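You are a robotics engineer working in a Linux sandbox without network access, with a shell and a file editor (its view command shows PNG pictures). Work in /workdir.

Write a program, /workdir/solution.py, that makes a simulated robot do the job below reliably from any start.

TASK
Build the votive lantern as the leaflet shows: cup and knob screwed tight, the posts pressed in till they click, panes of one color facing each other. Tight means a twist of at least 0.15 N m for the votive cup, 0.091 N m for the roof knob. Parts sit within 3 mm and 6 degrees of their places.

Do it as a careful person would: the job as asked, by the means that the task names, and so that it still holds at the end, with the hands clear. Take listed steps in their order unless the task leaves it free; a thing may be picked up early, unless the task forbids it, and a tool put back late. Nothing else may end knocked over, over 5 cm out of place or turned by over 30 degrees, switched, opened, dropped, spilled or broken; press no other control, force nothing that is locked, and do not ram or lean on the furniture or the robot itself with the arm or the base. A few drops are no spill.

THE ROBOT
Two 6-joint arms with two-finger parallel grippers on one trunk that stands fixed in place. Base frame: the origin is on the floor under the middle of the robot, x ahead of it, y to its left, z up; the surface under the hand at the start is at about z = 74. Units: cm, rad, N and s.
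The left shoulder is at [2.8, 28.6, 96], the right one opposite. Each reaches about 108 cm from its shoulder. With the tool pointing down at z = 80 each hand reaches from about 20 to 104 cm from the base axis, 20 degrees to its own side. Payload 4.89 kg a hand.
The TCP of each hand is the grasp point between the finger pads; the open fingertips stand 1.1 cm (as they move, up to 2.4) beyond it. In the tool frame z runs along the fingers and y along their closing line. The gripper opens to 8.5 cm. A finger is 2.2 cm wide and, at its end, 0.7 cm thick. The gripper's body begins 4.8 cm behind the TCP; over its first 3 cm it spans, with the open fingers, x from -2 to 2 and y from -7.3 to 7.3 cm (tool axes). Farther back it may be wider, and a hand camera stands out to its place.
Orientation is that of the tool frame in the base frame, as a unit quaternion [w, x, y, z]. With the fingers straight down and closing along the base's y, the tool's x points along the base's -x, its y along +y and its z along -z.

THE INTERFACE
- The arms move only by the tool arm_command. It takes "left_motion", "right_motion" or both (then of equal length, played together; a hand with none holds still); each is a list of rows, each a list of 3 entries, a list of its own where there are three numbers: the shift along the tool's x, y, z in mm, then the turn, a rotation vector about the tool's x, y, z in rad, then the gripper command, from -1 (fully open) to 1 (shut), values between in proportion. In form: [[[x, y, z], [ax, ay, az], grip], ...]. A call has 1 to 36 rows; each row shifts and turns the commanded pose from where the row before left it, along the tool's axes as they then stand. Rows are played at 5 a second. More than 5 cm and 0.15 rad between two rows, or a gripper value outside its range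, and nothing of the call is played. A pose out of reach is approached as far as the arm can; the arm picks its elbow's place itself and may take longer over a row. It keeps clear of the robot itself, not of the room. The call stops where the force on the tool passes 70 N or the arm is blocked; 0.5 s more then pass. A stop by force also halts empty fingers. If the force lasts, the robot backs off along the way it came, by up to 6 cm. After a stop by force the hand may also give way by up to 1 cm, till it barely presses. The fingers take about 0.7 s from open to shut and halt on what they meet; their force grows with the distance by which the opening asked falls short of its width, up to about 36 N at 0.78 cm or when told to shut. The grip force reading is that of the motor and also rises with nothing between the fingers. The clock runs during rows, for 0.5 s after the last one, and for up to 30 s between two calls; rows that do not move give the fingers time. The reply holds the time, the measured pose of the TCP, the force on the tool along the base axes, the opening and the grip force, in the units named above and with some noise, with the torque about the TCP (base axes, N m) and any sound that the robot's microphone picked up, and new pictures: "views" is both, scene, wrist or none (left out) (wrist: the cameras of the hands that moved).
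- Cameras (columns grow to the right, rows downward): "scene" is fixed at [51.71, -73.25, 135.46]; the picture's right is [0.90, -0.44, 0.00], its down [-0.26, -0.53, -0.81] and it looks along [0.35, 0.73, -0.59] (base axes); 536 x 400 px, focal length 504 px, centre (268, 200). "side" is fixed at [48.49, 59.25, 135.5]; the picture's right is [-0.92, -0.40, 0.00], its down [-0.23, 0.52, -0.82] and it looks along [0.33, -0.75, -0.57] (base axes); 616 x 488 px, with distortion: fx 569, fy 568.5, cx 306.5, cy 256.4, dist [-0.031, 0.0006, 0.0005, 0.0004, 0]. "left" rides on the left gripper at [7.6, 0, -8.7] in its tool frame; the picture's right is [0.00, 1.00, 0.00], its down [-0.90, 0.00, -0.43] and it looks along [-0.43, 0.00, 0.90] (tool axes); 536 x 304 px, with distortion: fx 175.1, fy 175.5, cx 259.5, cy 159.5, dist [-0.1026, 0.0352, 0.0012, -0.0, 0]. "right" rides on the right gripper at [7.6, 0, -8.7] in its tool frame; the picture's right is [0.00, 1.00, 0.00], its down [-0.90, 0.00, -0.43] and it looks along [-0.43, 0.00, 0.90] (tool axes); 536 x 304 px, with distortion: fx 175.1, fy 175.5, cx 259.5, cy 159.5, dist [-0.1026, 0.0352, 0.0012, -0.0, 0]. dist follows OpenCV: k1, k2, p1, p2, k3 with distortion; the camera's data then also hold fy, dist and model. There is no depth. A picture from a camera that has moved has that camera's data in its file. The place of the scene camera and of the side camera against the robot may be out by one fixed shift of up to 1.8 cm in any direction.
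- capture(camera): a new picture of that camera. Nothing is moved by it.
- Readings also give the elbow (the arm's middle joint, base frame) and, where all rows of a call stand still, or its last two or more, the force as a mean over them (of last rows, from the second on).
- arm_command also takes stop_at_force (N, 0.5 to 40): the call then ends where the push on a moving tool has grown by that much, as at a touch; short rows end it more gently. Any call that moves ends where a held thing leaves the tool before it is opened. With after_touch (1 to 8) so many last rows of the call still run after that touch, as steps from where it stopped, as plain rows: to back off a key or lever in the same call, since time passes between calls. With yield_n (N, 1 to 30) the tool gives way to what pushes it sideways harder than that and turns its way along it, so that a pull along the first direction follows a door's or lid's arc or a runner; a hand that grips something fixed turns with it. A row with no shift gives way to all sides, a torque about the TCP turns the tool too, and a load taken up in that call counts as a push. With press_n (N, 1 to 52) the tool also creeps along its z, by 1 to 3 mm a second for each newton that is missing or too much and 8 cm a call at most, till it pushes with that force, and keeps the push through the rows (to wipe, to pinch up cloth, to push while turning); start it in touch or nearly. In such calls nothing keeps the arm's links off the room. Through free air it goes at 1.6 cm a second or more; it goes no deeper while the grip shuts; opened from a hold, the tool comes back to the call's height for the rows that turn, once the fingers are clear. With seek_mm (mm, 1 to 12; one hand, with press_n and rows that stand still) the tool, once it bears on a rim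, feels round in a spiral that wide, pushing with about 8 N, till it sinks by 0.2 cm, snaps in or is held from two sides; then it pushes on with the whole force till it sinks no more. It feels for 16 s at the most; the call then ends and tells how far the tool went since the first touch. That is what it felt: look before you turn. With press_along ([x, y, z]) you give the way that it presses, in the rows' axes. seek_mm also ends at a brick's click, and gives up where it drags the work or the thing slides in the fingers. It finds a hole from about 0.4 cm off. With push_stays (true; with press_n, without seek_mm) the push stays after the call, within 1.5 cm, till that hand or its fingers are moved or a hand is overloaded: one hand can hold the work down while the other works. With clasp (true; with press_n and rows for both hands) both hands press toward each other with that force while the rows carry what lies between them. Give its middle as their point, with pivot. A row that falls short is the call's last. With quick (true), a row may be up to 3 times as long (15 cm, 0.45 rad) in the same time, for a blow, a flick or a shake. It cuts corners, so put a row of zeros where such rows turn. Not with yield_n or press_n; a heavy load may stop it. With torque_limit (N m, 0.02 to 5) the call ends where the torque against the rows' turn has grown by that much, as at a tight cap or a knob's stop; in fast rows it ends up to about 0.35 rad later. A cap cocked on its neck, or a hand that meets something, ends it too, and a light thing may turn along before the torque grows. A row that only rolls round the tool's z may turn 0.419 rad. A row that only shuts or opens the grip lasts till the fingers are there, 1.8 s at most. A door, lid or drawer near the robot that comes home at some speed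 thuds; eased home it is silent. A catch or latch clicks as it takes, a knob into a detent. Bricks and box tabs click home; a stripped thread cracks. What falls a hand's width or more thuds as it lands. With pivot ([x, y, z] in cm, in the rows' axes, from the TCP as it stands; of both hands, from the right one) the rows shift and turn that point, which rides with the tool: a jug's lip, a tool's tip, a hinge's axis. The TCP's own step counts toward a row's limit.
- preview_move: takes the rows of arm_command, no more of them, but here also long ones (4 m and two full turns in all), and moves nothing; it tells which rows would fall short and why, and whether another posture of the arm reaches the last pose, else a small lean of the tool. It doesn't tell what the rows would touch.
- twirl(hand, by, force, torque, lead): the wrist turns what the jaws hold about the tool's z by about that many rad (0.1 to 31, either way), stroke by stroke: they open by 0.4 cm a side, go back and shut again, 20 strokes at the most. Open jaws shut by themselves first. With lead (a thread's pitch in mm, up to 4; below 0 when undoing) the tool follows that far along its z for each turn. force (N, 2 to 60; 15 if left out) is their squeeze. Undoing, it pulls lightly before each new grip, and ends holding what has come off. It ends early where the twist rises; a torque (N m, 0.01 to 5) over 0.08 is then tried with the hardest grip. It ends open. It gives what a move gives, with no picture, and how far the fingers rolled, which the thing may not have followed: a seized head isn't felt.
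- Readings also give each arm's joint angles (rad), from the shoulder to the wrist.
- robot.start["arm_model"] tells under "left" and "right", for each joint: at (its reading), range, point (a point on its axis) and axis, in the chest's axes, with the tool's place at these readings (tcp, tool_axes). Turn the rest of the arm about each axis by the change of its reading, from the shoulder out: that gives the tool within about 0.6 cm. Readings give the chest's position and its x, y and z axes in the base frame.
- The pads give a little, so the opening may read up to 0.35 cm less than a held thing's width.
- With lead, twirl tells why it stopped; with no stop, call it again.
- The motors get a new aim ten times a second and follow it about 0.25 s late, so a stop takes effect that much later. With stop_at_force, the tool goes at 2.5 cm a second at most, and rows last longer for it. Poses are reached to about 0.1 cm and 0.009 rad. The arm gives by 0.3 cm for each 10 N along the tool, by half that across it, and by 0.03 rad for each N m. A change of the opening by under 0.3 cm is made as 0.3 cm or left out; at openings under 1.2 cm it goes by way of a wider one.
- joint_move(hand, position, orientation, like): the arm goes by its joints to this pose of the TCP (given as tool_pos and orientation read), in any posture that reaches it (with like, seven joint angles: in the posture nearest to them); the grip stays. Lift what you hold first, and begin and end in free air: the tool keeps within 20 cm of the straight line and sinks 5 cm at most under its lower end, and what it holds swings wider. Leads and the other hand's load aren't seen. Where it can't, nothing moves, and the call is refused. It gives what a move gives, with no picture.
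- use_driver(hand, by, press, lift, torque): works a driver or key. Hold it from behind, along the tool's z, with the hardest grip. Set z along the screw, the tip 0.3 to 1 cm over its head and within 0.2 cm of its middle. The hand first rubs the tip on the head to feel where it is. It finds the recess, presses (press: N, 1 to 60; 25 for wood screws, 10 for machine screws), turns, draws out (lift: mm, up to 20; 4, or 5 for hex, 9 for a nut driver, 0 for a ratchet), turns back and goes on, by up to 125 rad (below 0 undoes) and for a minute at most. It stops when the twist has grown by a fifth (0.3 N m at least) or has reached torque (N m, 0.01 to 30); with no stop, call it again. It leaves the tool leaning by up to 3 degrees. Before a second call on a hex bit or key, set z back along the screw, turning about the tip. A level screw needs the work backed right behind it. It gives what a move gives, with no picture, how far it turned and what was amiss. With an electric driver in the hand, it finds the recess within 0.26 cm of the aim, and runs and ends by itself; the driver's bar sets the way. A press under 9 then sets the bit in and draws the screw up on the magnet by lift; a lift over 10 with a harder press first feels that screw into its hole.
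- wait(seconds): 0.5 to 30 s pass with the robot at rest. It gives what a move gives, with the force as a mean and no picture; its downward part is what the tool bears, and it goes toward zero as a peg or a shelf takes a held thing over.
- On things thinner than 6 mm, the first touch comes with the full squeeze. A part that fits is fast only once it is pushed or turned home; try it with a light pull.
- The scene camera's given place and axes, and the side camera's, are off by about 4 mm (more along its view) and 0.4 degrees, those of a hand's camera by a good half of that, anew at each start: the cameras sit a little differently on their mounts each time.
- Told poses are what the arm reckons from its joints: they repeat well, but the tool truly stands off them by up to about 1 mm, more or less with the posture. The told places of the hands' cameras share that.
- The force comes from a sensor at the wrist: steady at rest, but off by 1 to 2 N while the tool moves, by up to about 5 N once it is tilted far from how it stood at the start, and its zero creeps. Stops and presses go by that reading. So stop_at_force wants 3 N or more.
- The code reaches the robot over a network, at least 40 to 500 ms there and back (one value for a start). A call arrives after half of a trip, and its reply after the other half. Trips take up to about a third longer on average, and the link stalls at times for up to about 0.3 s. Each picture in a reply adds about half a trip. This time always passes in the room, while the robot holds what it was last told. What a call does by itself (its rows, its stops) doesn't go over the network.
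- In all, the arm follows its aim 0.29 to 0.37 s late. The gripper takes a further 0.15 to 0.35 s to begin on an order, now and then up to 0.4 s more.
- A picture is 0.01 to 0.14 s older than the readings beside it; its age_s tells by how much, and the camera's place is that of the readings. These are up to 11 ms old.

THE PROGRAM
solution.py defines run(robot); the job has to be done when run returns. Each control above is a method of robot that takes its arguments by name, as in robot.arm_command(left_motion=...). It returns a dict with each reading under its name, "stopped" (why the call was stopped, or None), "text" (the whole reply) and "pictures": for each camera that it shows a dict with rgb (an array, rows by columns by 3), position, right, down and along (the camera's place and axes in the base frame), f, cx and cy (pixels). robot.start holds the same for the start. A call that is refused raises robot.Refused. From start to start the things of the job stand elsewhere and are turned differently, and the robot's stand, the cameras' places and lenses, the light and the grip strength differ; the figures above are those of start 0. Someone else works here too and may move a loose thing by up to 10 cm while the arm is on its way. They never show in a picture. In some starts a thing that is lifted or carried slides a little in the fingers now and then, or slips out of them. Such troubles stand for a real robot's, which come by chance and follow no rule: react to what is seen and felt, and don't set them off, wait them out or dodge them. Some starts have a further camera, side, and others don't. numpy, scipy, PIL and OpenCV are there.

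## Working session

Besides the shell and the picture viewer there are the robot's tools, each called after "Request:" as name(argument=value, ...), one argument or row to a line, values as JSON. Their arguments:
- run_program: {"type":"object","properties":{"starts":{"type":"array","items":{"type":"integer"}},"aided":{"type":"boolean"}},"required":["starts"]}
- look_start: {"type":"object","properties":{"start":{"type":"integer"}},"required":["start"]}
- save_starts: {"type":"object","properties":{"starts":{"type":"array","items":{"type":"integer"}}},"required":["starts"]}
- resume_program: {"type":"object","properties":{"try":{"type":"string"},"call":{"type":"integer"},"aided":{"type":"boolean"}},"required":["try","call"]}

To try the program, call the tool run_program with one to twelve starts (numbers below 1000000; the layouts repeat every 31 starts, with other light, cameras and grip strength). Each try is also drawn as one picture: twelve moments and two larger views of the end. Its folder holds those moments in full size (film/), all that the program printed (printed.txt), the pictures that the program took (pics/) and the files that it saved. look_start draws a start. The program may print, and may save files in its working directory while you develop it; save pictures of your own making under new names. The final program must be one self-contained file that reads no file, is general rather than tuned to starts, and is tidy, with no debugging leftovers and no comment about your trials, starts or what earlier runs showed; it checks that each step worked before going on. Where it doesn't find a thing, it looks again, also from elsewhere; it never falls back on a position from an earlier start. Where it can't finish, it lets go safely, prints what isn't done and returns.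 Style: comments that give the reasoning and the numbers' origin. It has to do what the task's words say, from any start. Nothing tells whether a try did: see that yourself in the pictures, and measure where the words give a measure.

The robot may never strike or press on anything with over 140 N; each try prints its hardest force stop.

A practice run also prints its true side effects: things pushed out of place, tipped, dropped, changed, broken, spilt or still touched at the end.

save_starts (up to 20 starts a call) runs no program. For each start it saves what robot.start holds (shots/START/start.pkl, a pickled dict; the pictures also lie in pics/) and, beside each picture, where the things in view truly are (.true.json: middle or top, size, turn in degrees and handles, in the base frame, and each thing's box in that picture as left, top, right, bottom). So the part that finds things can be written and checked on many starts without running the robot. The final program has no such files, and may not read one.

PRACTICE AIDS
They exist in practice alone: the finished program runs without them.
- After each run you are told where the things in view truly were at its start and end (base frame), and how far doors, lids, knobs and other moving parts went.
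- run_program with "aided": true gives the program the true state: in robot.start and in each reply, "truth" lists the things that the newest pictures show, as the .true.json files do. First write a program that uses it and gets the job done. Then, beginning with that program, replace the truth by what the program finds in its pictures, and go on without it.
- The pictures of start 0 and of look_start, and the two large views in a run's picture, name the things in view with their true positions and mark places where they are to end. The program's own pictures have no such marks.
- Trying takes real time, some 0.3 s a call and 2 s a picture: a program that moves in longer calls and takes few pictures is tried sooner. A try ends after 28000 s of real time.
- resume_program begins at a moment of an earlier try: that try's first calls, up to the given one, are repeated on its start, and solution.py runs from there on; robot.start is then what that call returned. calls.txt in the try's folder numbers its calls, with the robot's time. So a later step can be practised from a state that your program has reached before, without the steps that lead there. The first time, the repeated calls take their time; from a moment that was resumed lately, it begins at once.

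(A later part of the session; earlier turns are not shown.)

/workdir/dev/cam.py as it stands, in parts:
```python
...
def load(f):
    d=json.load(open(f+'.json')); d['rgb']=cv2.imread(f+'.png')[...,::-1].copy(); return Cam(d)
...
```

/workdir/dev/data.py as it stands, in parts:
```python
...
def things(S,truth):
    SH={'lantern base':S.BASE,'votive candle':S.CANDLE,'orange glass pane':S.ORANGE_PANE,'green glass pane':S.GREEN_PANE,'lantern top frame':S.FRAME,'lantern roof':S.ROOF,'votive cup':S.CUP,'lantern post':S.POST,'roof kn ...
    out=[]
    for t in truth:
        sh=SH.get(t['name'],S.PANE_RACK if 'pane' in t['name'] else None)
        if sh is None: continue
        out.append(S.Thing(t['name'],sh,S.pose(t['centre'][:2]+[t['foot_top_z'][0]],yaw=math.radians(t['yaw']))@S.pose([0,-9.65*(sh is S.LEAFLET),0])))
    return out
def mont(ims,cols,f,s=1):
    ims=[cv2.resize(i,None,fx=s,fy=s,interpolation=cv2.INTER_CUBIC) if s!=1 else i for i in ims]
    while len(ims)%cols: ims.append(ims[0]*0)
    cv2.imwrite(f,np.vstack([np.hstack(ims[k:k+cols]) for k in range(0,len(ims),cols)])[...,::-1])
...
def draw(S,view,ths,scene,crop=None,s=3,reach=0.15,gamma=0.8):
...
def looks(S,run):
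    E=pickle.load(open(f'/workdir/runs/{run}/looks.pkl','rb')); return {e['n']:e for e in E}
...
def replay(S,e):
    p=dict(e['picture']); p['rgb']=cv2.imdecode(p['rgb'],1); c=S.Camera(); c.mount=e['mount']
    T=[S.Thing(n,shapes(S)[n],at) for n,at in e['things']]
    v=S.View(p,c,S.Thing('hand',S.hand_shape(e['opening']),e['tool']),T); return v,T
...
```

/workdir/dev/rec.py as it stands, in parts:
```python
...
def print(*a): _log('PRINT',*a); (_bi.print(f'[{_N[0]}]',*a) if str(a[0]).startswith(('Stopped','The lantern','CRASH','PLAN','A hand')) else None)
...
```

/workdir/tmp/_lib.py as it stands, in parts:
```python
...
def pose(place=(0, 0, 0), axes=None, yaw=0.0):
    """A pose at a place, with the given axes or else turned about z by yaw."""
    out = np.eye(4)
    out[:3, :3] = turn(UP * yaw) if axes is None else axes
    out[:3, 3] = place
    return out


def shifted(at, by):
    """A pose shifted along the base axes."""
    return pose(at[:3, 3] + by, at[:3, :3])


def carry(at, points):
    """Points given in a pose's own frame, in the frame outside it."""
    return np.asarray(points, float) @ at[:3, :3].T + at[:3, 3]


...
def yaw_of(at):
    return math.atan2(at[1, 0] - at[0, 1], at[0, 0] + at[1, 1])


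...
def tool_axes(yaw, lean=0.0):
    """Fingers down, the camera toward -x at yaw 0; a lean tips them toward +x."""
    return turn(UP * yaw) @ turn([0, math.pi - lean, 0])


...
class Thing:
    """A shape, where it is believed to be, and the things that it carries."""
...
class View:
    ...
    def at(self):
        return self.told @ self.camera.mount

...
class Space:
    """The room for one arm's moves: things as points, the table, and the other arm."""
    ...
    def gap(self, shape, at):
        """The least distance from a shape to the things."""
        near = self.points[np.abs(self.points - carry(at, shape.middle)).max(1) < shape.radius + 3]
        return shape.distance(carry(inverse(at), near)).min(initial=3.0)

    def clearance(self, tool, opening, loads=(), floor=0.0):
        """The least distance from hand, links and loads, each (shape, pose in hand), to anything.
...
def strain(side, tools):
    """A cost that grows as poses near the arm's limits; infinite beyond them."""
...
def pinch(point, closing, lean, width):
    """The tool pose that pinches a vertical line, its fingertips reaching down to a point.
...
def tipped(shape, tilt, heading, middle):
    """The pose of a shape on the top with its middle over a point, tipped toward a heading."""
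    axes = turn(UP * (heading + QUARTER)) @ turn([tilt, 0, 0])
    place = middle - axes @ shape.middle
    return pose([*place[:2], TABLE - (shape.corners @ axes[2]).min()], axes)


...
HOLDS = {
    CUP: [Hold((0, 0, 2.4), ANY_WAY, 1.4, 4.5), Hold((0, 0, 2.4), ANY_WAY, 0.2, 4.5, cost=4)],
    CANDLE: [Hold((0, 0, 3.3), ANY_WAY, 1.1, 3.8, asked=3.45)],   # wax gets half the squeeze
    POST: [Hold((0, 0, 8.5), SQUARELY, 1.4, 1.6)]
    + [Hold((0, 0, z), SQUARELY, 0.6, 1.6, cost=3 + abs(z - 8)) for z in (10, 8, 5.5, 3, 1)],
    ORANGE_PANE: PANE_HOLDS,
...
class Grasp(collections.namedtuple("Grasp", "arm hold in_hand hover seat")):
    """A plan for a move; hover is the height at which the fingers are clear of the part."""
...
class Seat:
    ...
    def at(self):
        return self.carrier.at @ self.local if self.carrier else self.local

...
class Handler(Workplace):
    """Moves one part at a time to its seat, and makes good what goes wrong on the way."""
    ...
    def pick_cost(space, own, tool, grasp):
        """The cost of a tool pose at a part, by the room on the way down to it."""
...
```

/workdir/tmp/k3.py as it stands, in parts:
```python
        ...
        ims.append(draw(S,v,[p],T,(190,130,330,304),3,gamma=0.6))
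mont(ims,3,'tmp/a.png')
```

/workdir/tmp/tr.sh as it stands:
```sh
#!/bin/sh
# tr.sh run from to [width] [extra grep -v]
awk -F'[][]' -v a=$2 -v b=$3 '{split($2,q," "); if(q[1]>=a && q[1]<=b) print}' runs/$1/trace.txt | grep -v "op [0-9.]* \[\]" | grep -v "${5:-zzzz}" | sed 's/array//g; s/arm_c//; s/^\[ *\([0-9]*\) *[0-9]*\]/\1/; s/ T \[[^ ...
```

Request:
run_program(
  starts=[43,44,45,46,47,48,49,50],
  aided=true,
)

```text
start 43: the program ran to its end; ended at 399 s after 152 calls; force stops 0; side effects: none; picture: runs/025_start43/film.png
truly, at the start (base frame, cm): lantern base middle [75.3, -2.5, 76.0], turned 112.0 degrees; votive candle middle [60.5, -14.3, 76.1], turned -59.0 degrees; orange glass pane middle [83.1, -33.1, 79.3], turned -87.0 degrees; green glass pane middle [87.4, -32.8, 79.3], turned -87.0 degrees; orange glass pane middle [91.8, -32.5, 79.3], turned -87.0 degrees; green glass pane middle [96.2, -32.3, 79.3], turned -87.0 degrees; lantern top frame middle [91.0, -0.2, 74.6], turned -91.0 degrees; lantern roof middle [92.9, -18.8, 76.8], turned -100.0 degrees; votive cup middle [97.2, 19.7, 75.7], turned 69.0 degrees; lantern post middle [71.0, 12.2, 80.5], turned -5.0 degrees; lantern post middle [76.0, 11.8, 80.5], turned -5.0 degrees; lantern post middle [81.0, 11.4, 80.5], turned -5.0 degrees; lantern post middle [85.9, 11.0, 80.5], turned -5.0 degrees; roof knob middle [78.7, 24.3, 75.0], turned 0.0 degrees; glass pane holder middle [89.6, -32.7, 75.1], turned -87.0 degrees; lantern post holder middle [78.5, 11.6, 75.2], turned -5.0 degrees
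truly, at the end (base frame, cm): 
[151] Stopped: the cup could not be put in its place. Not done: the cup, the candle, the posts, the orange panes, the green panes, the frame, the roof, the knob.

start 44: the program ran to its end; ended at 1046 s after 401 calls; force stops 0; side effects: none; picture: runs/025_start44/film.png
truly, at the start (base frame, cm): lantern base middle [78.8, 3.5, 76.0], turned -102.0 degrees; votive candle middle [73.5, -18.0, 76.1], turned 111.0 degrees; orange glass pane middle [85.9, -20.5, 79.3], turned -106.0 degrees; green glass pane middle [90.1, -21.7, 79.3], turned -106.0 degrees; orange glass pane middle [94.3, -22.9, 79.3], turned -106.0 degrees; green glass pane middle [98.6, -24.1, 79.3], turned -106.0 degrees; lantern top frame middle [98.8, 12.1, 74.6], turned -99.0 degrees; lantern roof middle [95.1, -5.2, 76.8], turned -112.0 degrees; votive cup middle [96.0, 31.2, 75.7], turned -175.0 degrees; lantern post middle [71.2, 24.3, 80.5], turned 10.0 degrees; lantern post middle [76.1, 25.2, 80.5], turned 10.0 degrees; lantern post middle [81.0, 26.1, 80.5], turned 10.0 degrees; lantern post middle [85.9, 27.0, 80.5], turned 10.0 degrees; roof knob middle [74.8, 17.5, 75.0], turned 100.0 degrees; lantern post holder middle [78.5, 25.6, 75.2], turned 10.0 degrees
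truly, at the end (base frame, cm): lantern base middle [78.8, 3.6, 76.0], turned -103.0 degrees; votive candle middle [78.9, 3.7, 80.8], turned 114.0 degrees; orange glass pane middle [74.7, 4.6, 81.7], turned -103.0 degrees; green glass pane middle [77.9, -0.5, 81.7], turned 167.0 degrees; orange glass pane middle [83.1, 2.7, 81.7], turned -103.0 degrees; green glass pane middle [79.8, 7.9, 81.7], turned 167.0 degrees; lantern top frame middle [78.8, 3.6, 87.3], turned -102.0 degrees; lantern roof middle [78.8, 3.6, 90.1], turned -101.0 degrees; votive cup middle [78.8, 3.6, 78.7], turned -162.0 degrees; lantern post middle [84.0, 6.9, 81.8], turned -13.0 degrees; lantern post middle [82.1, -1.5, 81.8], turned -13.0 degrees; lantern post middle [75.6, 8.8, 81.8], turned -13.0 degrees; lantern post middle [73.7, 0.4, 81.8], turned -13.0 degrees; roof knob middle [78.8, 3.6, 93.0], turned 105.0 degrees
[400] The lantern is built.

start 45: the program ran to its end; ended at 1086 s after 351 calls; force stops 0; side effects: none; picture: runs/025_start45/film.png
truly, at the start (base frame, cm): lantern base middle [76.4, -7.0, 76.0], turned -68.0 degrees; votive candle middle [97.1, -29.4, 76.1], turned -75.0 degrees; orange glass pane middle [74.2, -27.9, 79.3], turned -109.0 degrees; green glass pane middle [78.4, -29.3, 79.3], turned -109.0 degrees; orange glass pane middle [82.5, -30.7, 79.3], turned -109.0 degrees; green glass pane middle [86.7, -32.1, 79.3], turned -109.0 degrees; lantern top frame middle [92.2, 5.2, 74.6], turned -169.0 degrees; lantern roof middle [93.8, -12.0, 76.8], turned -89.0 degrees; votive cup middle [60.1, -4.5, 75.7], turned 116.0 degrees; lantern post middle [73.8, 20.8, 80.5], turned 9.0 degrees; lantern post middle [78.7,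 21.6, 80.5], turned 9.0 degrees; lantern post middle [83.7, 22.4, 80.5], turned 9.0 degrees; lantern post middle [88.6, 23.1, 80.5], turned 9.0 degrees; roof knob middle [70.8, 7.7, 75.0], turned -2.0 degrees; lantern post holder middle [81.2, 22.0, 75.2], turned 9.0 degrees
truly, at the end (base frame, cm): lantern base middle [76.4, -7.0, 76.0], turned -68.0 degrees; votive candle middle [76.3, -7.0, 80.8], turned -68.0 degrees; orange glass pane middle [74.8, -3.0, 81.7], turned -158.0 degrees; green glass pane middle [72.4, -8.6, 81.7], turned -68.0 degrees; orange glass pane middle [78.1, -11.0, 81.7], turned -158.0 degrees; green glass pane middle [80.4, -5.4, 81.7], turned -68.0 degrees; lantern top frame middle [76.4, -7.0, 87.3], turned -158.0 degrees; lantern roof middle [76.4, -7.0, 90.1], turned -68.0 degrees; votive cup middle [76.4, -7.0, 78.7], turned 132.0 degrees; lantern post middle [82.0, -9.4, 81.8], turned -68.0 degrees; lantern post middle [78.8, -1.4, 81.8], turned 22.0 degrees; lantern post middle [74.0, -12.6, 81.8], turned 22.0 degrees; lantern post middle [70.8, -4.6, 81.8], turned 21.0 degrees; roof knob middle [76.4, -7.0, 93.0], turned 13.0 degrees
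[350] The lantern is built.

start 46: the program ran to its end; ended at 1059 s after 389 calls; force stops 0; side effects: none; picture: runs/025_start46/film.png
truly, at the start (base frame, cm): lantern base middle [75.4, -5.0, 76.0], turned 108.0 degrees; votive candle middle [57.1, -9.3, 76.1], turned -78.0 degrees; orange glass pane middle [68.3, -27.7, 79.3], turned -94.0 degrees; green glass pane middle [72.7, -28.0, 79.3], turned -94.0 degrees; orange glass pane middle [77.1, -28.3, 79.3], turned -94.0 degrees; green glass pane middle [81.5, -28.6, 79.3], turned -94.0 degrees; lantern top frame middle [91.5, 2.6, 74.6], turned -7.0 degrees; lantern roof middle [93.3, -13.7, 76.8], turned -80.0 degrees; votive cup middle [73.7, 9.3, 75.7], turned -59.0 degrees; lantern post middle [76.5, 18.4, 80.5], turned 0.0 degrees; lantern post middle [81.5, 18.4, 80.5], turned 0.0 degrees; lantern post middle [86.5, 18.4, 80.5], turned 0.0 degrees; lantern post middle [91.5, 18.4, 80.5], turned 0.0 degrees; roof knob middle [59.2, 4.6, 75.0], turned -179.0 degrees; glass pane holder middle [74.9, -28.2, 75.1], turned -94.0 degrees; lantern post holder middle [84.0, 18.4, 75.2], turned 0.0 degrees
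truly, at the end (base frame, cm): lantern base middle [75.4, -5.0, 76.0], turned 108.0 degrees; votive candle middle [75.4, -4.9, 80.8], turned -75.0 degrees; orange glass pane middle [74.1, -0.9, 81.7], turned -162.0 degrees; green glass pane middle [71.4, -6.3, 81.7], turned -72.0 degrees; orange glass pane middle [76.7, -9.0, 81.7], turned -162.0 degrees; green glass pane middle [79.5, -3.7, 81.7], turned -72.0 degrees; lantern top frame middle [75.4, -4.9, 87.3], turned 18.0 degrees; lantern roof middle [75.4, -4.9, 90.1], turned -71.0 degrees; votive cup middle [75.4, -5.0, 78.7], turned -43.0 degrees; lantern post middle [80.8, -7.7, 81.8], turned 18.0 degrees; lantern post middle [78.2, 0.4, 81.8], turned 18.0 degrees; lantern post middle [72.7, -10.4, 81.8], turned 18.0 degrees; lantern post middle [70.0, -2.2, 81.8], turned 18.0 degrees; roof knob middle [75.4, -4.9, 93.0], turned -167.0 degrees
[388] The lantern is built.

start 47: the program ran to its end; ended at 1027 s after 336 calls; force stops 0; side effects: none; picture: runs/025_start47/film.png
truly, at the start (base frame, cm): lantern base middle [68.9, 11.6, 76.0], turned 178.0 degrees; votive candle middle [89.6, -14.0, 76.1], turned 2.0 degrees; orange glass pane middle [68.4, -34.3, 79.3], turned -95.0 degrees; green glass pane middle [72.8, -34.7, 79.3], turned -95.0 degrees; orange glass pane middle [77.2, -35.1, 79.3], turned -95.0 degrees; green glass pane middle [81.6, -35.5, 79.3], turned -95.0 degrees; lantern top frame middle [96.7, -2.9, 74.6], turned 0.0 degrees; lantern roof middle [96.4, -30.5, 76.8], turned -116.0 degrees; votive cup middle [71.1, -12.3, 75.7], turned 145.0 degrees; lantern post middle [68.8, 0.1, 80.5], turned 1.0 degrees; lantern post middle [73.8, 0.1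, 80.5], turned 1.0 degrees; lantern post middle [78.8, 0.2, 80.5], turned 1.0 degrees; lantern post middle [83.8, 0.2, 80.5], turned 1.0 degrees; roof knob middle [77.5, -21.5, 75.0], turned 90.0 degrees; glass pane holder middle [75.0, -34.9, 75.1], turned -95.0 degrees; lantern post holder middle [76.3, 0.2, 75.2], turned 1.0 degrees
truly, at the end (base frame, cm): lantern base middle [68.9, 11.5, 76.0], turned 177.0 degrees; votive candle middle [68.8, 11.5, 80.8], turned 0.0 degrees; orange glass pane middle [69.1, 15.8, 81.7], turned -4.0 degrees; green glass pane middle [64.6, 11.7, 81.7], turned -93.0 degrees; orange glass pane middle [68.6, 7.2, 81.7], turned 177.0 degrees; green glass pane middle [73.2, 11.3, 81.7], turned -93.0 degrees; lantern top frame middle [68.9, 11.5, 87.3], turned -3.0 degrees; lantern roof middle [68.9, 11.5, 90.1], turned -92.0 degrees; votive cup middle [68.9, 11.5, 78.7], turned 149.0 degrees; lantern post middle [73.4, 15.6, 81.8], turned -3.0 degrees; lantern post middle [72.9, 7.0, 81.8], turned -3.0 degrees; lantern post middle [64.8, 16.1, 81.8], turned -4.0 degrees; lantern post middle [64.4, 7.5, 81.8], turned -3.0 degrees; roof knob middle [68.9, 11.5, 93.0], turned 96.0 degrees
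[335] The lantern is built.

start 48: the program ran to its end; ended at 1011 s after 348 calls; force stops 0; side effects: none; picture: runs/025_start48/film.png
truly, at the start (base frame, cm): lantern base middle [77.2, 4.5, 76.0], turned -89.0 degrees; votive candle middle [61.5, 3.7, 76.1], turned 84.0 degrees; orange glass pane middle [62.5, -14.3, 79.3], turned -127.0 degrees; green glass pane middle [66.0, -16.9, 79.3], turned -127.0 degrees; orange glass pane middle [69.6, -19.6, 79.3], turned -127.0 degrees; green glass pane middle [73.1, -22.2, 79.3], turned -127.0 degrees; lantern top frame middle [93.8, 6.5, 74.6], turned -68.0 degrees; lantern roof middle [93.6, -13.5, 76.8], turned -115.0 degrees; votive cup middle [79.6, 34.0, 75.7], turned -87.0 degrees; lantern post middle [74.6, 20.5, 80.5], turned 4.0 degrees; lantern post middle [79.6, 20.8, 80.5], turned 4.0 degrees; lantern post middle [84.6, 21.2, 80.5], turned 4.0 degrees; lantern post middle [89.5, 21.5, 80.5], turned 4.0 degrees; roof knob middle [82.3, -7.8, 75.0], turned 73.0 degrees; glass pane holder middle [67.8, -18.3, 75.1], turned -127.0 degrees; lantern post holder middle [82.1, 21.0, 75.2], turned 4.0 degrees
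truly, at the end (base frame, cm): lantern base middle [77.3, 4.5, 76.0], turned -89.0 degrees; votive candle middle [77.3, 4.5, 80.8], turned 86.0 degrees; orange glass pane middle [77.2, 8.8, 81.7], turned -179.0 degrees; green glass pane middle [73.0, 4.3, 81.7], turned -89.0 degrees; orange glass pane middle [77.4, 0.1, 81.7], turned -179.0 degrees; green glass pane middle [81.6, 4.6, 81.7], turned -89.0 degrees; lantern top frame middle [77.3, 4.4, 87.3], turned 1.0 degrees; lantern roof middle [77.4, 4.3, 90.1], turned -89.0 degrees; votive cup middle [77.3, 4.5, 78.7], turned -74.0 degrees; lantern post middle [81.7, 0.3, 81.8], turned 1.0 degrees; lantern post middle [81.5, 8.9, 81.8], turned 1.0 degrees; lantern post middle [73.1, 0.1, 81.8], turned 1.0 degrees; lantern post middle [72.9, 8.7, 81.8], turned 2.0 degrees; roof knob middle [77.4, 4.3, 93.0], turned 81.0 degrees
[347] The lantern is built.

start 49: the program ran to its end; ended at 1016 s after 341 calls; force stops 0; side effects: none; picture: runs/025_start49/film.png
truly, at the start (base frame, cm): lantern base middle [64.9, -1.7, 76.0], turned -114.0 degrees; votive candle middle [71.1, -25.2, 76.1], turned -94.0 degrees; orange glass pane middle [81.6, -18.9, 79.3], turned -126.0 degrees; green glass pane middle [85.2, -21.5, 79.3], turned -126.0 degrees; orange glass pane middle [88.8, -24.1, 79.3], turned -126.0 degrees; green glass pane middle [92.4, -26.6, 79.3], turned -126.0 degrees; lantern top frame middle [89.8, 12.3, 74.6], turned -80.0 degrees; lantern roof middle [91.0, -3.7, 76.8], turned -90.0 degrees; votive cup middle [79.2, -7.6, 75.7], turned 131.0 degrees; lantern post middle [77.7, 24.0, 80.5], turned -1.0 degrees; lantern post middle [82.7, 23.9, 80.5], turned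 -1.0 degrees; lantern post middle [87.7, 23.9, 80.5], turned -1.0 degrees; lantern post middle [92.7, 23.8, 80.5], turned -1.0 degrees; roof knob middle [56.6, 13.4, 75.0], turned 93.0 degrees; lantern post holder middle [85.2, 23.9, 75.2], turned -1.0 degrees
truly, at the end (base frame, cm): lantern base middle [64.9, -1.7, 76.0], turned -114.0 degrees; votive candle middle [64.8, -1.8, 80.8], turned -85.0 degrees; orange glass pane middle [61.0, 0.0, 81.7], turned -114.0 degrees; green glass pane middle [63.2, -5.6, 81.7], turned 156.0 degrees; orange glass pane middle [68.9, -3.5, 81.7], turned -114.0 degrees; green glass pane middle [66.6, 2.2, 81.7], turned 156.0 degrees; lantern top frame middle [64.9, -1.6, 87.3], turned -114.0 degrees; lantern roof middle [64.9, -1.6, 90.1], turned -113.0 degrees; votive cup middle [64.9, -1.7, 78.7], turned 148.0 degrees; lantern post middle [70.6, 0.5, 81.8], turned -24.0 degrees; lantern post middle [67.1, -7.4, 81.8], turned -24.0 degrees; lantern post middle [62.7, 4.0, 81.8], turned -24.0 degrees; lantern post middle [59.2, -3.9, 81.8], turned -24.0 degrees; roof knob middle [64.9, -1.6, 93.0], turned 104.0 degrees
[340] The lantern is built.

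start 50: the program ran to its end; ended at 1182 s after 383 calls; force stops 0; side effects: none; picture: runs/025_start50/film.png
truly, at the start (base frame, cm): lantern base middle [61.3, 1.4, 76.0], turned 157.0 degrees; votive candle middle [80.0, -8.6, 76.1], turned 78.0 degrees; orange glass pane middle [79.8, -20.3, 79.3], turned -115.0 degrees; green glass pane middle [83.8, -22.2, 79.3], turned -115.0 degrees; orange glass pane middle [87.8, -24.1, 79.3], turned -115.0 degrees; green glass pane middle [91.7, -25.9, 79.3], turned -115.0 degrees; lantern top frame middle [90.8, 10.6, 74.6], turned -160.0 degrees; lantern roof middle [91.4, -5.6, 76.8], turned -100.0 degrees; votive cup middle [86.0, 30.9, 75.7], turned -65.0 degrees; lantern post middle [75.3, 23.4, 80.5], turned -1.0 degrees; lantern post middle [80.3, 23.3, 80.5], turned -1.0 degrees; lantern post middle [85.3, 23.2, 80.5], turned -1.0 degrees; lantern post middle [90.3, 23.1, 80.5], turned -1.0 degrees; roof knob middle [77.7, 7.9, 75.0], turned -81.0 degrees; glass pane holder middle [85.8, -23.1, 75.1], turned -115.0 degrees; lantern post holder middle [82.8, 23.2, 75.2], turned -1.0 degrees
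truly, at the end (base frame, cm): lantern base middle [61.4, 1.4, 76.0], turned 157.0 degrees; votive candle middle [61.4, 1.5, 80.8], turned 85.0 degrees; orange glass pane middle [57.4, 3.1, 81.7], turned -113.0 degrees; green glass pane middle [59.8, -2.5, 81.7], turned 157.0 degrees; orange glass pane middle [65.4, -0.2, 81.7], turned -113.0 degrees; green glass pane middle [63.0, 5.4, 81.7], turned 157.0 degrees; lantern top frame middle [61.4, 1.4, 87.3], turned 157.0 degrees; lantern roof middle [61.4, 1.3, 90.1], turned -112.0 degrees; votive cup middle [61.4, 1.4, 78.7], turned -47.0 degrees; lantern post middle [67.0, 3.8, 81.8], turned -23.0 degrees; lantern post middle [63.7, -4.2, 81.8], turned -22.0 degrees; lantern post middle [59.0, 7.1, 81.8], turned -23.0 degrees; lantern post middle [55.7, -0.9, 81.8], turned -23.0 degrees; roof knob middle [61.4, 1.3, 93.0], turned -87.0 degrees
[382] The lantern is built.
```

```bash
cd /workdir && sh tmp/tr.sh 025_start43 0 160 200; for s in 44 45 46 47 48 49 50; do echo $s; grep -E "PRINT|TRUTH new" runs/025_start$s/trace.txt | grep -v "TRUTH new.*\(81\.[78]\|78\.[789]\|79\.0\|80\.8\|87\.3\|90\.1\|93\.[56]\|81\.9\)\]" | cut -c1-110; done
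```

```text
0 STEP 0 finding the parts
18 find base True [75.12 -2.81 76. ] 
18 find pane rack True [89.51 -32.87 75.1 ] 
18 find post holder True [78.29 11.27 75.2 ] 
18 find roof True [92.65 -19.15 76.85] 
18 find frame True [90.86 -0.64 74.61] 
18 find candle True [60.25 -14.71 76.03] 
18 find cup True [96.9 19.22 75.7 ] 
18 find knob True [78.63 24.05 75.02] err [-0.07 -0.25 0.02]
24 CAL right q 0.93/834 [0.08 -0.02 -0.2 ] [0. 0.07 0.02] err [-0.18 0.01 0. ] yaw -0.5
31 CAL left q 0.94/814 [0.17 0.11 0.36] [-0.04 0.1 0.01] err [0.05 -0.01 0. ] yaw -0.3
31 STEP 1 the cup
31 GRASP cup left [96.9 19.22 75.7 ] w 4.5 z 2.4 lean 0.15 spare 2.6 roll 0.2
33 refit cup q 0.60/60 moved [0.21 0.32] err [-0.09 -0.15 -0. ]
33 refit cup q 0.63/60 moved [0.02 0.06] err [-0.07 -0.09 -0. ]
39 l [94.5, 17.09, 92.81] F [-0.1, 1.1, 1.4] op 3.48 ['heard: thud', 'stopped in row 7 (left hand): the held thing left the tool; the commanded pose is now the measured one']
39 PRINT Trouble: the cup slipped out of the left hand.
41 PRINT Looking for the cup.
48 tumbled [(0.68, ([109.09, 16.59, 76.37]), ([-0.49, -0.84, -0.23])), (0.49, ([108.31, 20.42, 90.45]), ([0.89, 0.06, 0.46]))]
54 tumbled [(0.87, ([109.38, 16.2 , 75.29]), ([0.68, 0.18, 0.71]))]
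54 fallen cup False [94.69 17.05 75.71] axis [-0.01 -0. 1. ] no truth
60 tumbled [(0.77, ([110.36, 16.84, 76.11]), ([-0.7 , -0.5 , -0.51]))]
60 fallen cup True [111.04 16.38 75.7 ] axis [-0. 0. -1.] no truth
60 GRASP none cup
60 GRASP none cup
60 PRINT Looking for the cup.
66 tumbled [(0.76, ([109.67, 16.67, 75.72]), ([-0.56, -0.83, -0.02])), (0.6, ([111.02, 15.12, 89.82]), ([-0.7 , -0.06, -0.71]))]
72 tumbled [(0.88, ([109.44, 16.36, 75.23]), ([0.69, 0.09, 0.71]))]
72 fallen cup True [111.06 16.43 75.7 ] axis [0. 0. -1.] no truth
72 PRINT Trouble: no hand could take the cup as it seemed to lie.
73 GRASP none cup
73 GRASP none cup
73 PRINT Looking for the cup.
79 tumbled [(0.76, ([109.73, 16.66, 75.66]), ([-0.54, -0.84, 0.01])), (0.61, ([109.63, 14.67, 89.22]), ([0.81, 0.03, 0.59]))]
85 tumbled [(0.88, ([110.21, 16.53, 76.18]), ([-0.53, -0.2 , -0.82]))]
85 fallen cup True [111.09 16.43 75.7 ] axis [0. 0. -1.] no truth
85 PRINT Trouble: no hand could take the cup as it seemed to lie.
86 GRASP none cup
86 GRASP none cup
86 PRINT Looking for the cup.
92 tumbled [(0.76, ([109.63, 16.71, 76.05]), ([-0.61, -0.75, -0.27])), (0.66, ([109.73, 14.79, 89.1 ]), ([0.91, -0.04, 0.41]))]
98 tumbled [(0.86, ([110.08, 16.53, 76.18]), ([-0.48, -0.17, -0.86]))]
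98 fallen cup True [111.12 16.43 75.7 ] axis [0. 0. -1.] no truth
98 PRINT Trouble: no hand could take the cup as it seemed to lie.
99 GRASP none cup
99 GRASP none cup
99 PRINT Looking for the cup.
105 tumbled [(0.76, ([109.62, 16.72, 76.03]), ([-0.59, -0.76, -0.27])), (0.62, ([109.69, 14.75, 89.14]), ([0.89, -0.04, 0.46]))]
111 tumbled [(0.88, ([109.46, 16.3 , 75.11]), ([0.78, 0.11, 0.62]))]
111 fallen cup True [111.09 16.42 75.7 ] axis [0. 0. -1.] no truth
111 PRINT Trouble: no hand could take the cup as it seemed to lie.
112 GRASP none cup
112 GRASP none cup
112 PRINT Looking for the cup.
118 tumbled [(0.76, ([109.73, 16.69, 75.73]), ([-0.56, -0.83, -0.04])), (0.62, ([109.7 , 14.59, 89.03]), ([0.9 , 0.03, 0.44]))]
124 tumbled [(0.88, ([110.23, 16.51, 76.28]), ([-0.54, -0.17, -0.82]))]
124 fallen cup True [111.09 16.43 75.7 ] axis [0. 0. -1.] no truth
124 PRINT Trouble: no hand could take the cup as it seemed to lie.
125 GRASP none cup
125 GRASP none cup
125 PRINT Looking for the cup.
131 tumbled [(0.76, ([109.78, 16.68, 75.65]), ([-0.54, -0.84, 0.01])), (0.65, ([109.7 , 14.62, 89.03]), ([0.9 , -0.08, 0.43]))]
137 tumbled [(0.88, ([109.51, 16.44, 75.22]), ([0.69, -0.13, 0.71]))]
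137 fallen cup True [111.06 16.44 75.7 ] axis [0. 0. -1.] no truth
137 PRINT Trouble: no hand could take the cup as it seemed to lie.
138 GRASP none cup
138 GRASP none cup
138 PRINT Looking for the cup.
144 tumbled [(0.76, ([110.46, 16.65, 76.05]), ([-0.74, -0.32, -0.59])), (0.65, ([109.62, 14.64, 89.11]), ([0.88, -0.09, 0.46]))]
150 tumbled [(0.86, ([109.27, 16.34, 75.32]), ([0.76, 0.02, 0.65]))]
150 fallen cup True [111.08 16.43 75.7 ] axis [0. 0. -1.] no truth
150 PRINT Trouble: no hand could take the cup as it seemed to lie.
151 PRINT Stopped: the cup could not be put in its place. Not done: the cup, the candle, the posts, the orange panes, the green panes, the frame, the roof, the knob.
152
44
[ 76   238] PRINT The cup is tight: 0.20 N m.
[292   661] PRINT The green pane stopped 9.6 cm over its seat; trying again.
[396  1034] PRINT The knob is tight: 0.16 N m.
[400  1040] PRINT The lantern is built.
45
[ 68   242] PRINT The cup is tight: 0.22 N m.
[346  1073] PRINT The knob is tight: 0.13 N m.
[350  1080] PRINT The lantern is built.
46
[ 68   237] PRINT The cup is tight: 0.22 N m.
[327   787]   TRUTH new place lantern roof [92.7, -4.0, 76.9] -81.0 0
[327   787] PRINT Looking for the roof.
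[384  1047] PRINT The knob is tight: 0.14 N m.
[388  1053] PRINT The lantern is built.
47
[ 68   247] PRINT The cup is tight: 0.23 N m.
[331  1013] PRINT The knob is tight: 0.13 N m.
[335  1020] PRINT The lantern is built.
48
[ 68   240] PRINT The cup is tight: 0.20 N m.
[343   998] PRINT The knob is tight: 0.14 N m.
[347  1004] PRINT The lantern is built.
49
[ 68   236] PRINT The cup is tight: 0.21 N m.
[260   696]   TRUTH new place lantern top frame [83.6, 12.2, 74.6] -82.0 0
[260   696] PRINT Looking for the frame.
[336  1004] PRINT The knob is tight: 0.14 N m.
[340  1011] PRINT The lantern is built.
50
[ 70   268] PRINT The cup is tight: 0.22 N m.
[231   668] PRINT Trouble: the green pane slipped out of the right hand.
[233   673] PRINT Looking for the green pane.
[378  1168] PRINT The knob is tight: 0.13 N m.
[382  1176] PRINT The lantern is built.
```

View /workdir/runs/025_start43/film.png

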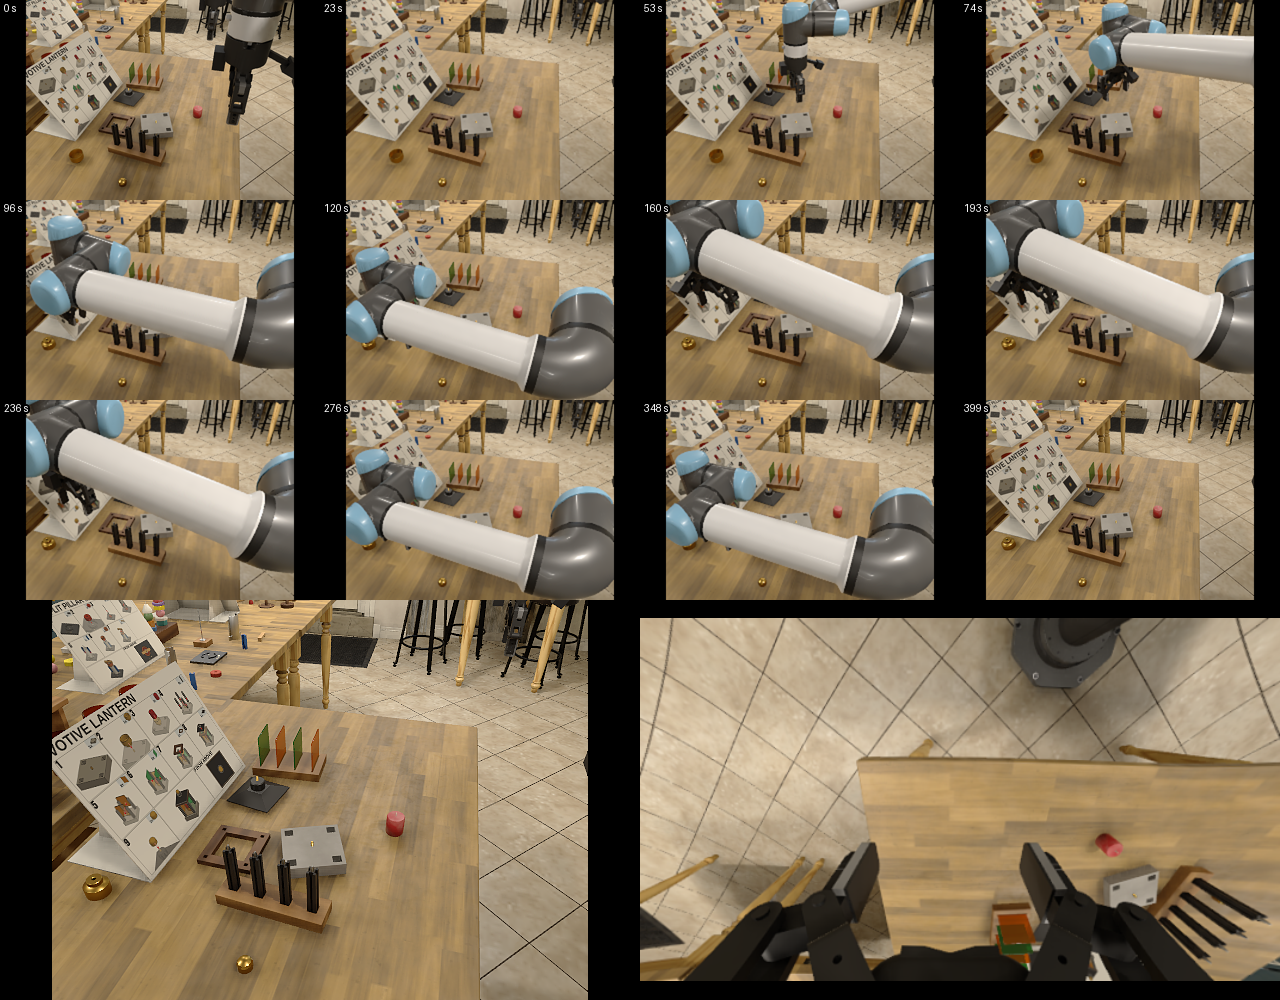

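```bash
cd /workdir && cat tmp/gq.py; export OMP_NUM_THREADS=1; cat > tmp/k5.py <<'E'
import sys,itertools,collections; sys.path.insert(0,'dev'); from data import *
S=lib(); np.set_printoptions(precision=2,suppress=True,linewidth=200)
E=looks(S,'025_start43'); e=E[max(k for k in E if k<=84)]; v,T=replay(S,e)
print([ (t.name,t.at[:3,3],round(math.degrees(S.yaw_of(t.at)))) for t in T if t.name=='leaflet'],[t for t in e['truth'] if 'leaf' in t['name'] or 'cup' in t['name']])
part=S.Thing('cup',S.CUP,S.tipped(S.CUP,math.pi,0,np.array([111.08,16.43,0])))
sp=S.Space(1,T,S.pose([42,-50,104],S.tool_axes(0))); own=S.Space(1,[part],S.pose([42,-50,104],S.tool_axes(0)))
print('gap cup-leaflet',sp.gap(S.CUP,part.at))
for lean in S.LEANS:
    out=[]
    for hold in S.HOLDS[S.CUP]:
        h=S.carry(part.at,part.shape.corners)[:,2]; point=S.carry(part.at,hold.centre); point[2]=max(point[2]-hold.sink,h.min()+.2); hover=h.max()-point[2]+2.5
        for k,cl in enumerate(S.ANY_WAY):
            tool=S.pinch(point,cl,lean,hold.width); c=S.strain(1,[tool,S.shifted(tool,S.UP*max(hover,3.5))])
            if c<math.inf: out.append((k,round(sp.clearance(tool,6.5,floor=.6),1),round(sp.clearance(S.shifted(tool,S.UP*(hover+8)),8.5),1),round(S.Handler.pick_cost(sp,own,tool,S.Grasp(None,hold,None,hover,None)),1)))
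    print(lean,[tuple(map(float,o)) for o in out][:12])
ims=[]
for n in (80,82,84):
    v,T2=replay(S,E[min(k for k in E if k>=n)]); ims.append(draw(S,v,[part]+[t for t in T2 if t.name=='leaflet'],T2,None,1))
mont(ims,2,'tmp/a.png')
E
python3 tmp/k5.py
```

```text
import sys; sys.path.insert(0,'tmp'); from ff import *
class R: start={f'{h}_{k}':v for h in('left','right') for k,v in(('orientation',[0,0,1,0]),('tool_pos',[50,0,100]),('opening',8.5))}
C=cases(S)
for a in sys.argv[1:]:
    r,n=a.split(':'); c=[c for c in C if c['run'][1:3]+'s'+c['run'][9:]==r and c['near'][0]['n']==int(n)][0]; p=np.array(c['truth']['centre'])
    w,part,V=setup(c,'near'); ok=w.find_fallen(part,S.Sweep(V,S.patch_round(p+[.5,.5,0],4+part.shape.radius)),c['likely'])
    j=S.Job(R); j.known=w.known; out=[]; pc=S.Handler.pick_cost
    def f(space,own,tool,g):
        op=min(g.hold.width+2,8.5); way=[S.shifted(tool,S.UP*h) for h in np.linspace(0,g.hover,4)]
        v=[min(space.clearance(at,op,floor=.6) for at in way),space.clearance(tool,max(g.hold.width-1,0),floor=1.5),min(space.clearance(S.shifted(way[-1],S.UP*k),8.5)-.5 for k in(0,4,8)),min(own.gap(S.hand_shape(op),at) for at in way)+.15]
        out.append((round(min(v),2),np.array(v),g.hold.width,g.hold.centre[2],round(math.pi-S.lean_of(tool),2),round(j.choose_home(space,g,g.in_hand,tool)[0],1))); return math.inf
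    j.pick_cost=f; j.choose_grasp(part,j.spare_seat(part)); print(a,'width axis',part.at[:3,0],'z',part.at[:3,2])
    for o in sorted(out,key=lambda o:-o[0])[:5]: print('  ',o)
[('leaflet', array([101.84,  -9.27,  74.  ]), -93)] []
gap cup-leaflet 3.0
0 []
0.15 []
-0.15 []
0.3 []
-0.3 []
0.45 []
-0.45 []
0.6 []
-0.6 []
0.75 []
-0.75 []
0.9 []
-0.9 []
```

View /workdir/tmp/a.png

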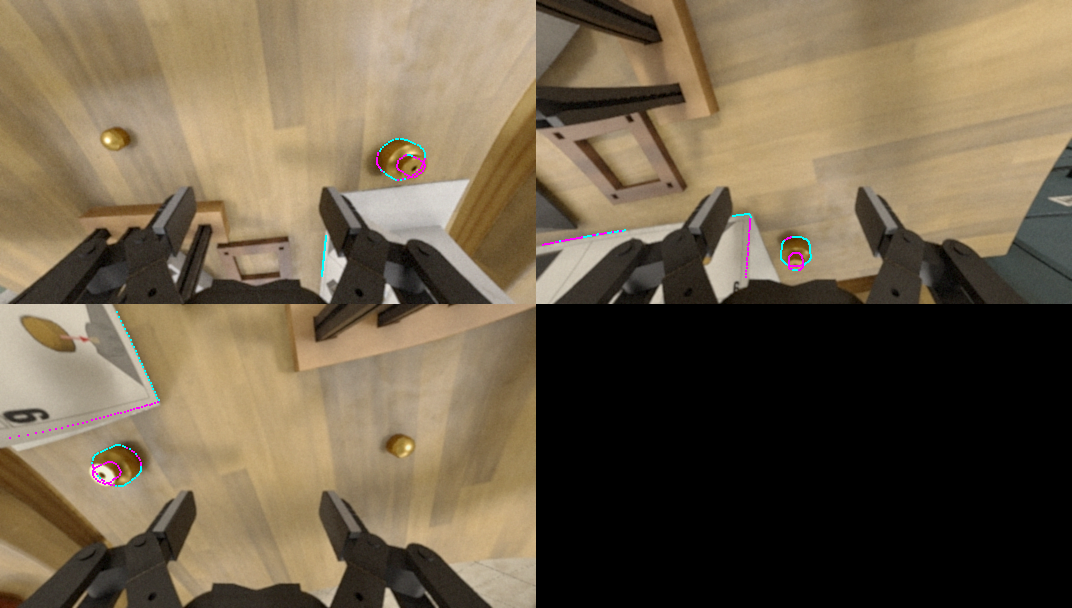

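```bash
cd /workdir && export OMP_NUM_THREADS=1; cat > tmp/k6.py <<'E'
import sys; sys.path.insert(0,'dev'); from data import *
S=lib(); np.set_printoptions(precision=1,suppress=True,linewidth=200); n=0; errs=[]
for f in sorted(glob.glob('runs/02[0-9]_*/looks.pkl')+glob.glob('runs/019_*/looks.pkl')):
    E=pickle.load(open(f,'rb')); e=E[-1]; L=[at for k,at in e['things'] if k=='leaflet']
    tr=[t for e in E[:12] for t in e['truth'] if 'leaflet' in t['name']]
    n+=1
    if not L: print(f,'NOT FOUND'); continue
    if tr:
        T=things(S,tr[:1])[0]; d=S.inverse(T.at)@L[0]; errs.append([*d[:2,3],math.degrees(S.yaw_of(d))])
errs=np.array(errs); print(n,len(errs),errs.mean(0),errs.std(0),np.abs(errs).max(0))
E
python3 tmp/k6.py; awk 'length>100 {print FILENAME":"FNR": "$0}' dev/src/*.py | sed 's/dev.src.//'
```

```text
34 30 [0.2 0.1 0.1] [0.1 0.2 0.4] [0.4 0.5 0.9]
20_shapes.py:122: KNOB = Shape(lathed("brass", (0, 1.28), (1.35, 1.28), (1.7, 1.0), (1.95, 0.6), (2.05, 0.2), sides=16))
30_vision.py:31:         "orange": [(np.maximum(ruddy, red - 0.25 - 0.25 * above(1.5, yellow, 0.3)), 0.15, 0.05), (yellow, 0.45 * red + 0.1, 0.12)],
30_vision.py:67:         # Every fourth pixel tells well enough where the hand, the known things and the bare top are.
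30_vision.py:112:         flat = cv2.undistortPoints(np.asarray(pixels, float).reshape(-1, 1, 2), self.lens, self.dist)
30_vision.py:147:                 in_sight = np.linalg.norm(points - view.at[:3, 3], axis=2) < sample(view.depth, pixels) + 1
30_vision.py:195:         volume = np.stack([self.layer(shape.colour, TABLE + k * self.CELL) for k in range(40)], -1) ** 2
30_vision.py:201:         points = np.vstack([points[gap < 0][:60], points[(gap > 0.7) & (gap < 1.5)][:60]]) - shape.middle
30_vision.py:212:                 winner = scores[best[0]], pose(places[best[0]], turns[best[0]]) @ pose(-shape.middle)
30_vision.py:214:                 change = random.normal(size=(1200, 6)) * spread * (np.arange(1200) % 12 > 0)[:, None]
30_vision.py:215:                 places, turns = places[parents] + 0.7 * change[:, :3], turn(0.3 * change[:, 3:]) @ turns[parents]
30_vision.py:239:     creases = carry(thing.at, np.where((first * sight).sum(1, keepdims=True) < 0, rows[:, 4], rows[:, 5]))
30_vision.py:240:     points, creases, along, sight, pixels = (a[keep] for a in (points, creases, along, sight, pixels))
30_vision.py:301:     normal = unit(view.project(carry(thing.at, rows[:, 0] + 0.01 * rows[:, 1])) - pixels)[:, ::-1] * [1, -1]
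40_arm.py:28:     bend = math.acos(np.clip((FOREARM ** 2 + span ** 2 - UPPER_ARM ** 2) / (2 * FOREARM * span), -1, 1))
40_arm.py:149:         """Screws by up to an angle, or undoes; gives how many turns. Both threads have a 1 mm pitch."""
50_plan.py:50:                     > min([margin] + [gap - 0.15 + 0.1 * margin * apart(at, end) for end, gap in ends])
60_scene.py:11:          POST: (0, QUARTER), ORANGE_PANE: (0, QUARTER), GREEN_PANE: (0, QUARTER), FRAME: (0,), ROOF: (0,)}
60_scene.py:18: LEAST_SCORE = 0.3   # in Sweep.tumbled, a part in plain sight scores over 0.6, stray colour under 0.2
60_scene.py:117:         """Three pictures of a place from different sides, from that height or the lowest free one."""
60_scene.py:180:             share, _ = fit(self.leaflet, views, self.known, (5, 2, 0, 0, 0, 0.1), reaches=(4, 4, 2, 1))
60_scene.py:187:         """An offset of the camera turns with the wrist and the base does not, which tells them apart."""
60_scene.py:191:             fit(self.base, views, self.known, (1, 1, 0, 0, 0, 0.1), reaches=(1, 0.5, 0.3, 0.2, 0.15),
60_scene.py:201:         offsets = np.concatenate([outline(part, view, self.known, 0.3)[2] for part in thing.group()])
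60_scene.py:250:         if part.shape is CUP and abs(part.at[2, 2]) > 0.75 or part.shape is POST and part.at[2, 2] < -0.7:
60_scene.py:261:         for tilt, height in itertools.product(RESTS[shape], {0, max(middle[2] + 50 - depth - TABLE, 0)}):
60_scene.py:286:                 sound = (share > 0.8 or not self.overlaps(part)) and (play is resting or self.could_lean(part))
60_scene.py:289:             clear = np.concatenate([sharp_edges(part, view, self.known) for view in sweep.views] + [[0]])
60_scene.py:290:             results.append((merit * clear.mean() ** 3, sound and share > 0.5 and merit > 10, part.at))
60_scene.py:307:         best = next((at for merit, sound, at in results if sound and merit > 0.4 * results[0][0]), None)
70_handle.py:6: Hold = collections.namedtuple("Hold", "centre closings sink width asked short cost", defaults=(0, 0, 0))
70_handle.py:132:                   + [space.clearance(tool, max(grasp.hold.width - 1, 0), floor=1.5)]   # nothing else is pinched
70_handle.py:144:             cost = strain(space.side, [shifted(goal, UP * k) for k in (grasp.short, grasp.seat.over)])
70_handle.py:165:         stance = tipped(part.shape, 0 if stands else QUARTER, math.pi, np.r_[spots[merit.argmax()], 0])
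70_handle.py:181:             view = self.view_from(grasp.arm, shifted(planned @ inverse(grasp.in_hand), UP * grasp.hover))
70_handle.py:408:             part.at = shifted(part.at, UP * (TABLE - carry(part.at, part.shape.corners)[:, 2].min()))
80_job.py:15:             if cost < math.inf and spaces[arm].clearance(shifted(tool, UP * 3), round(width + 1.2, 1)) > 0.2:
80_job.py:107:         self.persist(4, f"the {part.name} did not come tight", self.screw, part, seat, turns, torque)
80_job.py:112:         self.fasten(self.cup, Seat(CUP, self.base, pose(UP * 3.0), rest=0.3), turns=2.8, torque=0.15)
80_job.py:142:         self.fasten(self.knob, Seat(KNOB, self.roof, pose(UP * 4.8), rest=0.5), turns=5.8, torque=0.091)
```

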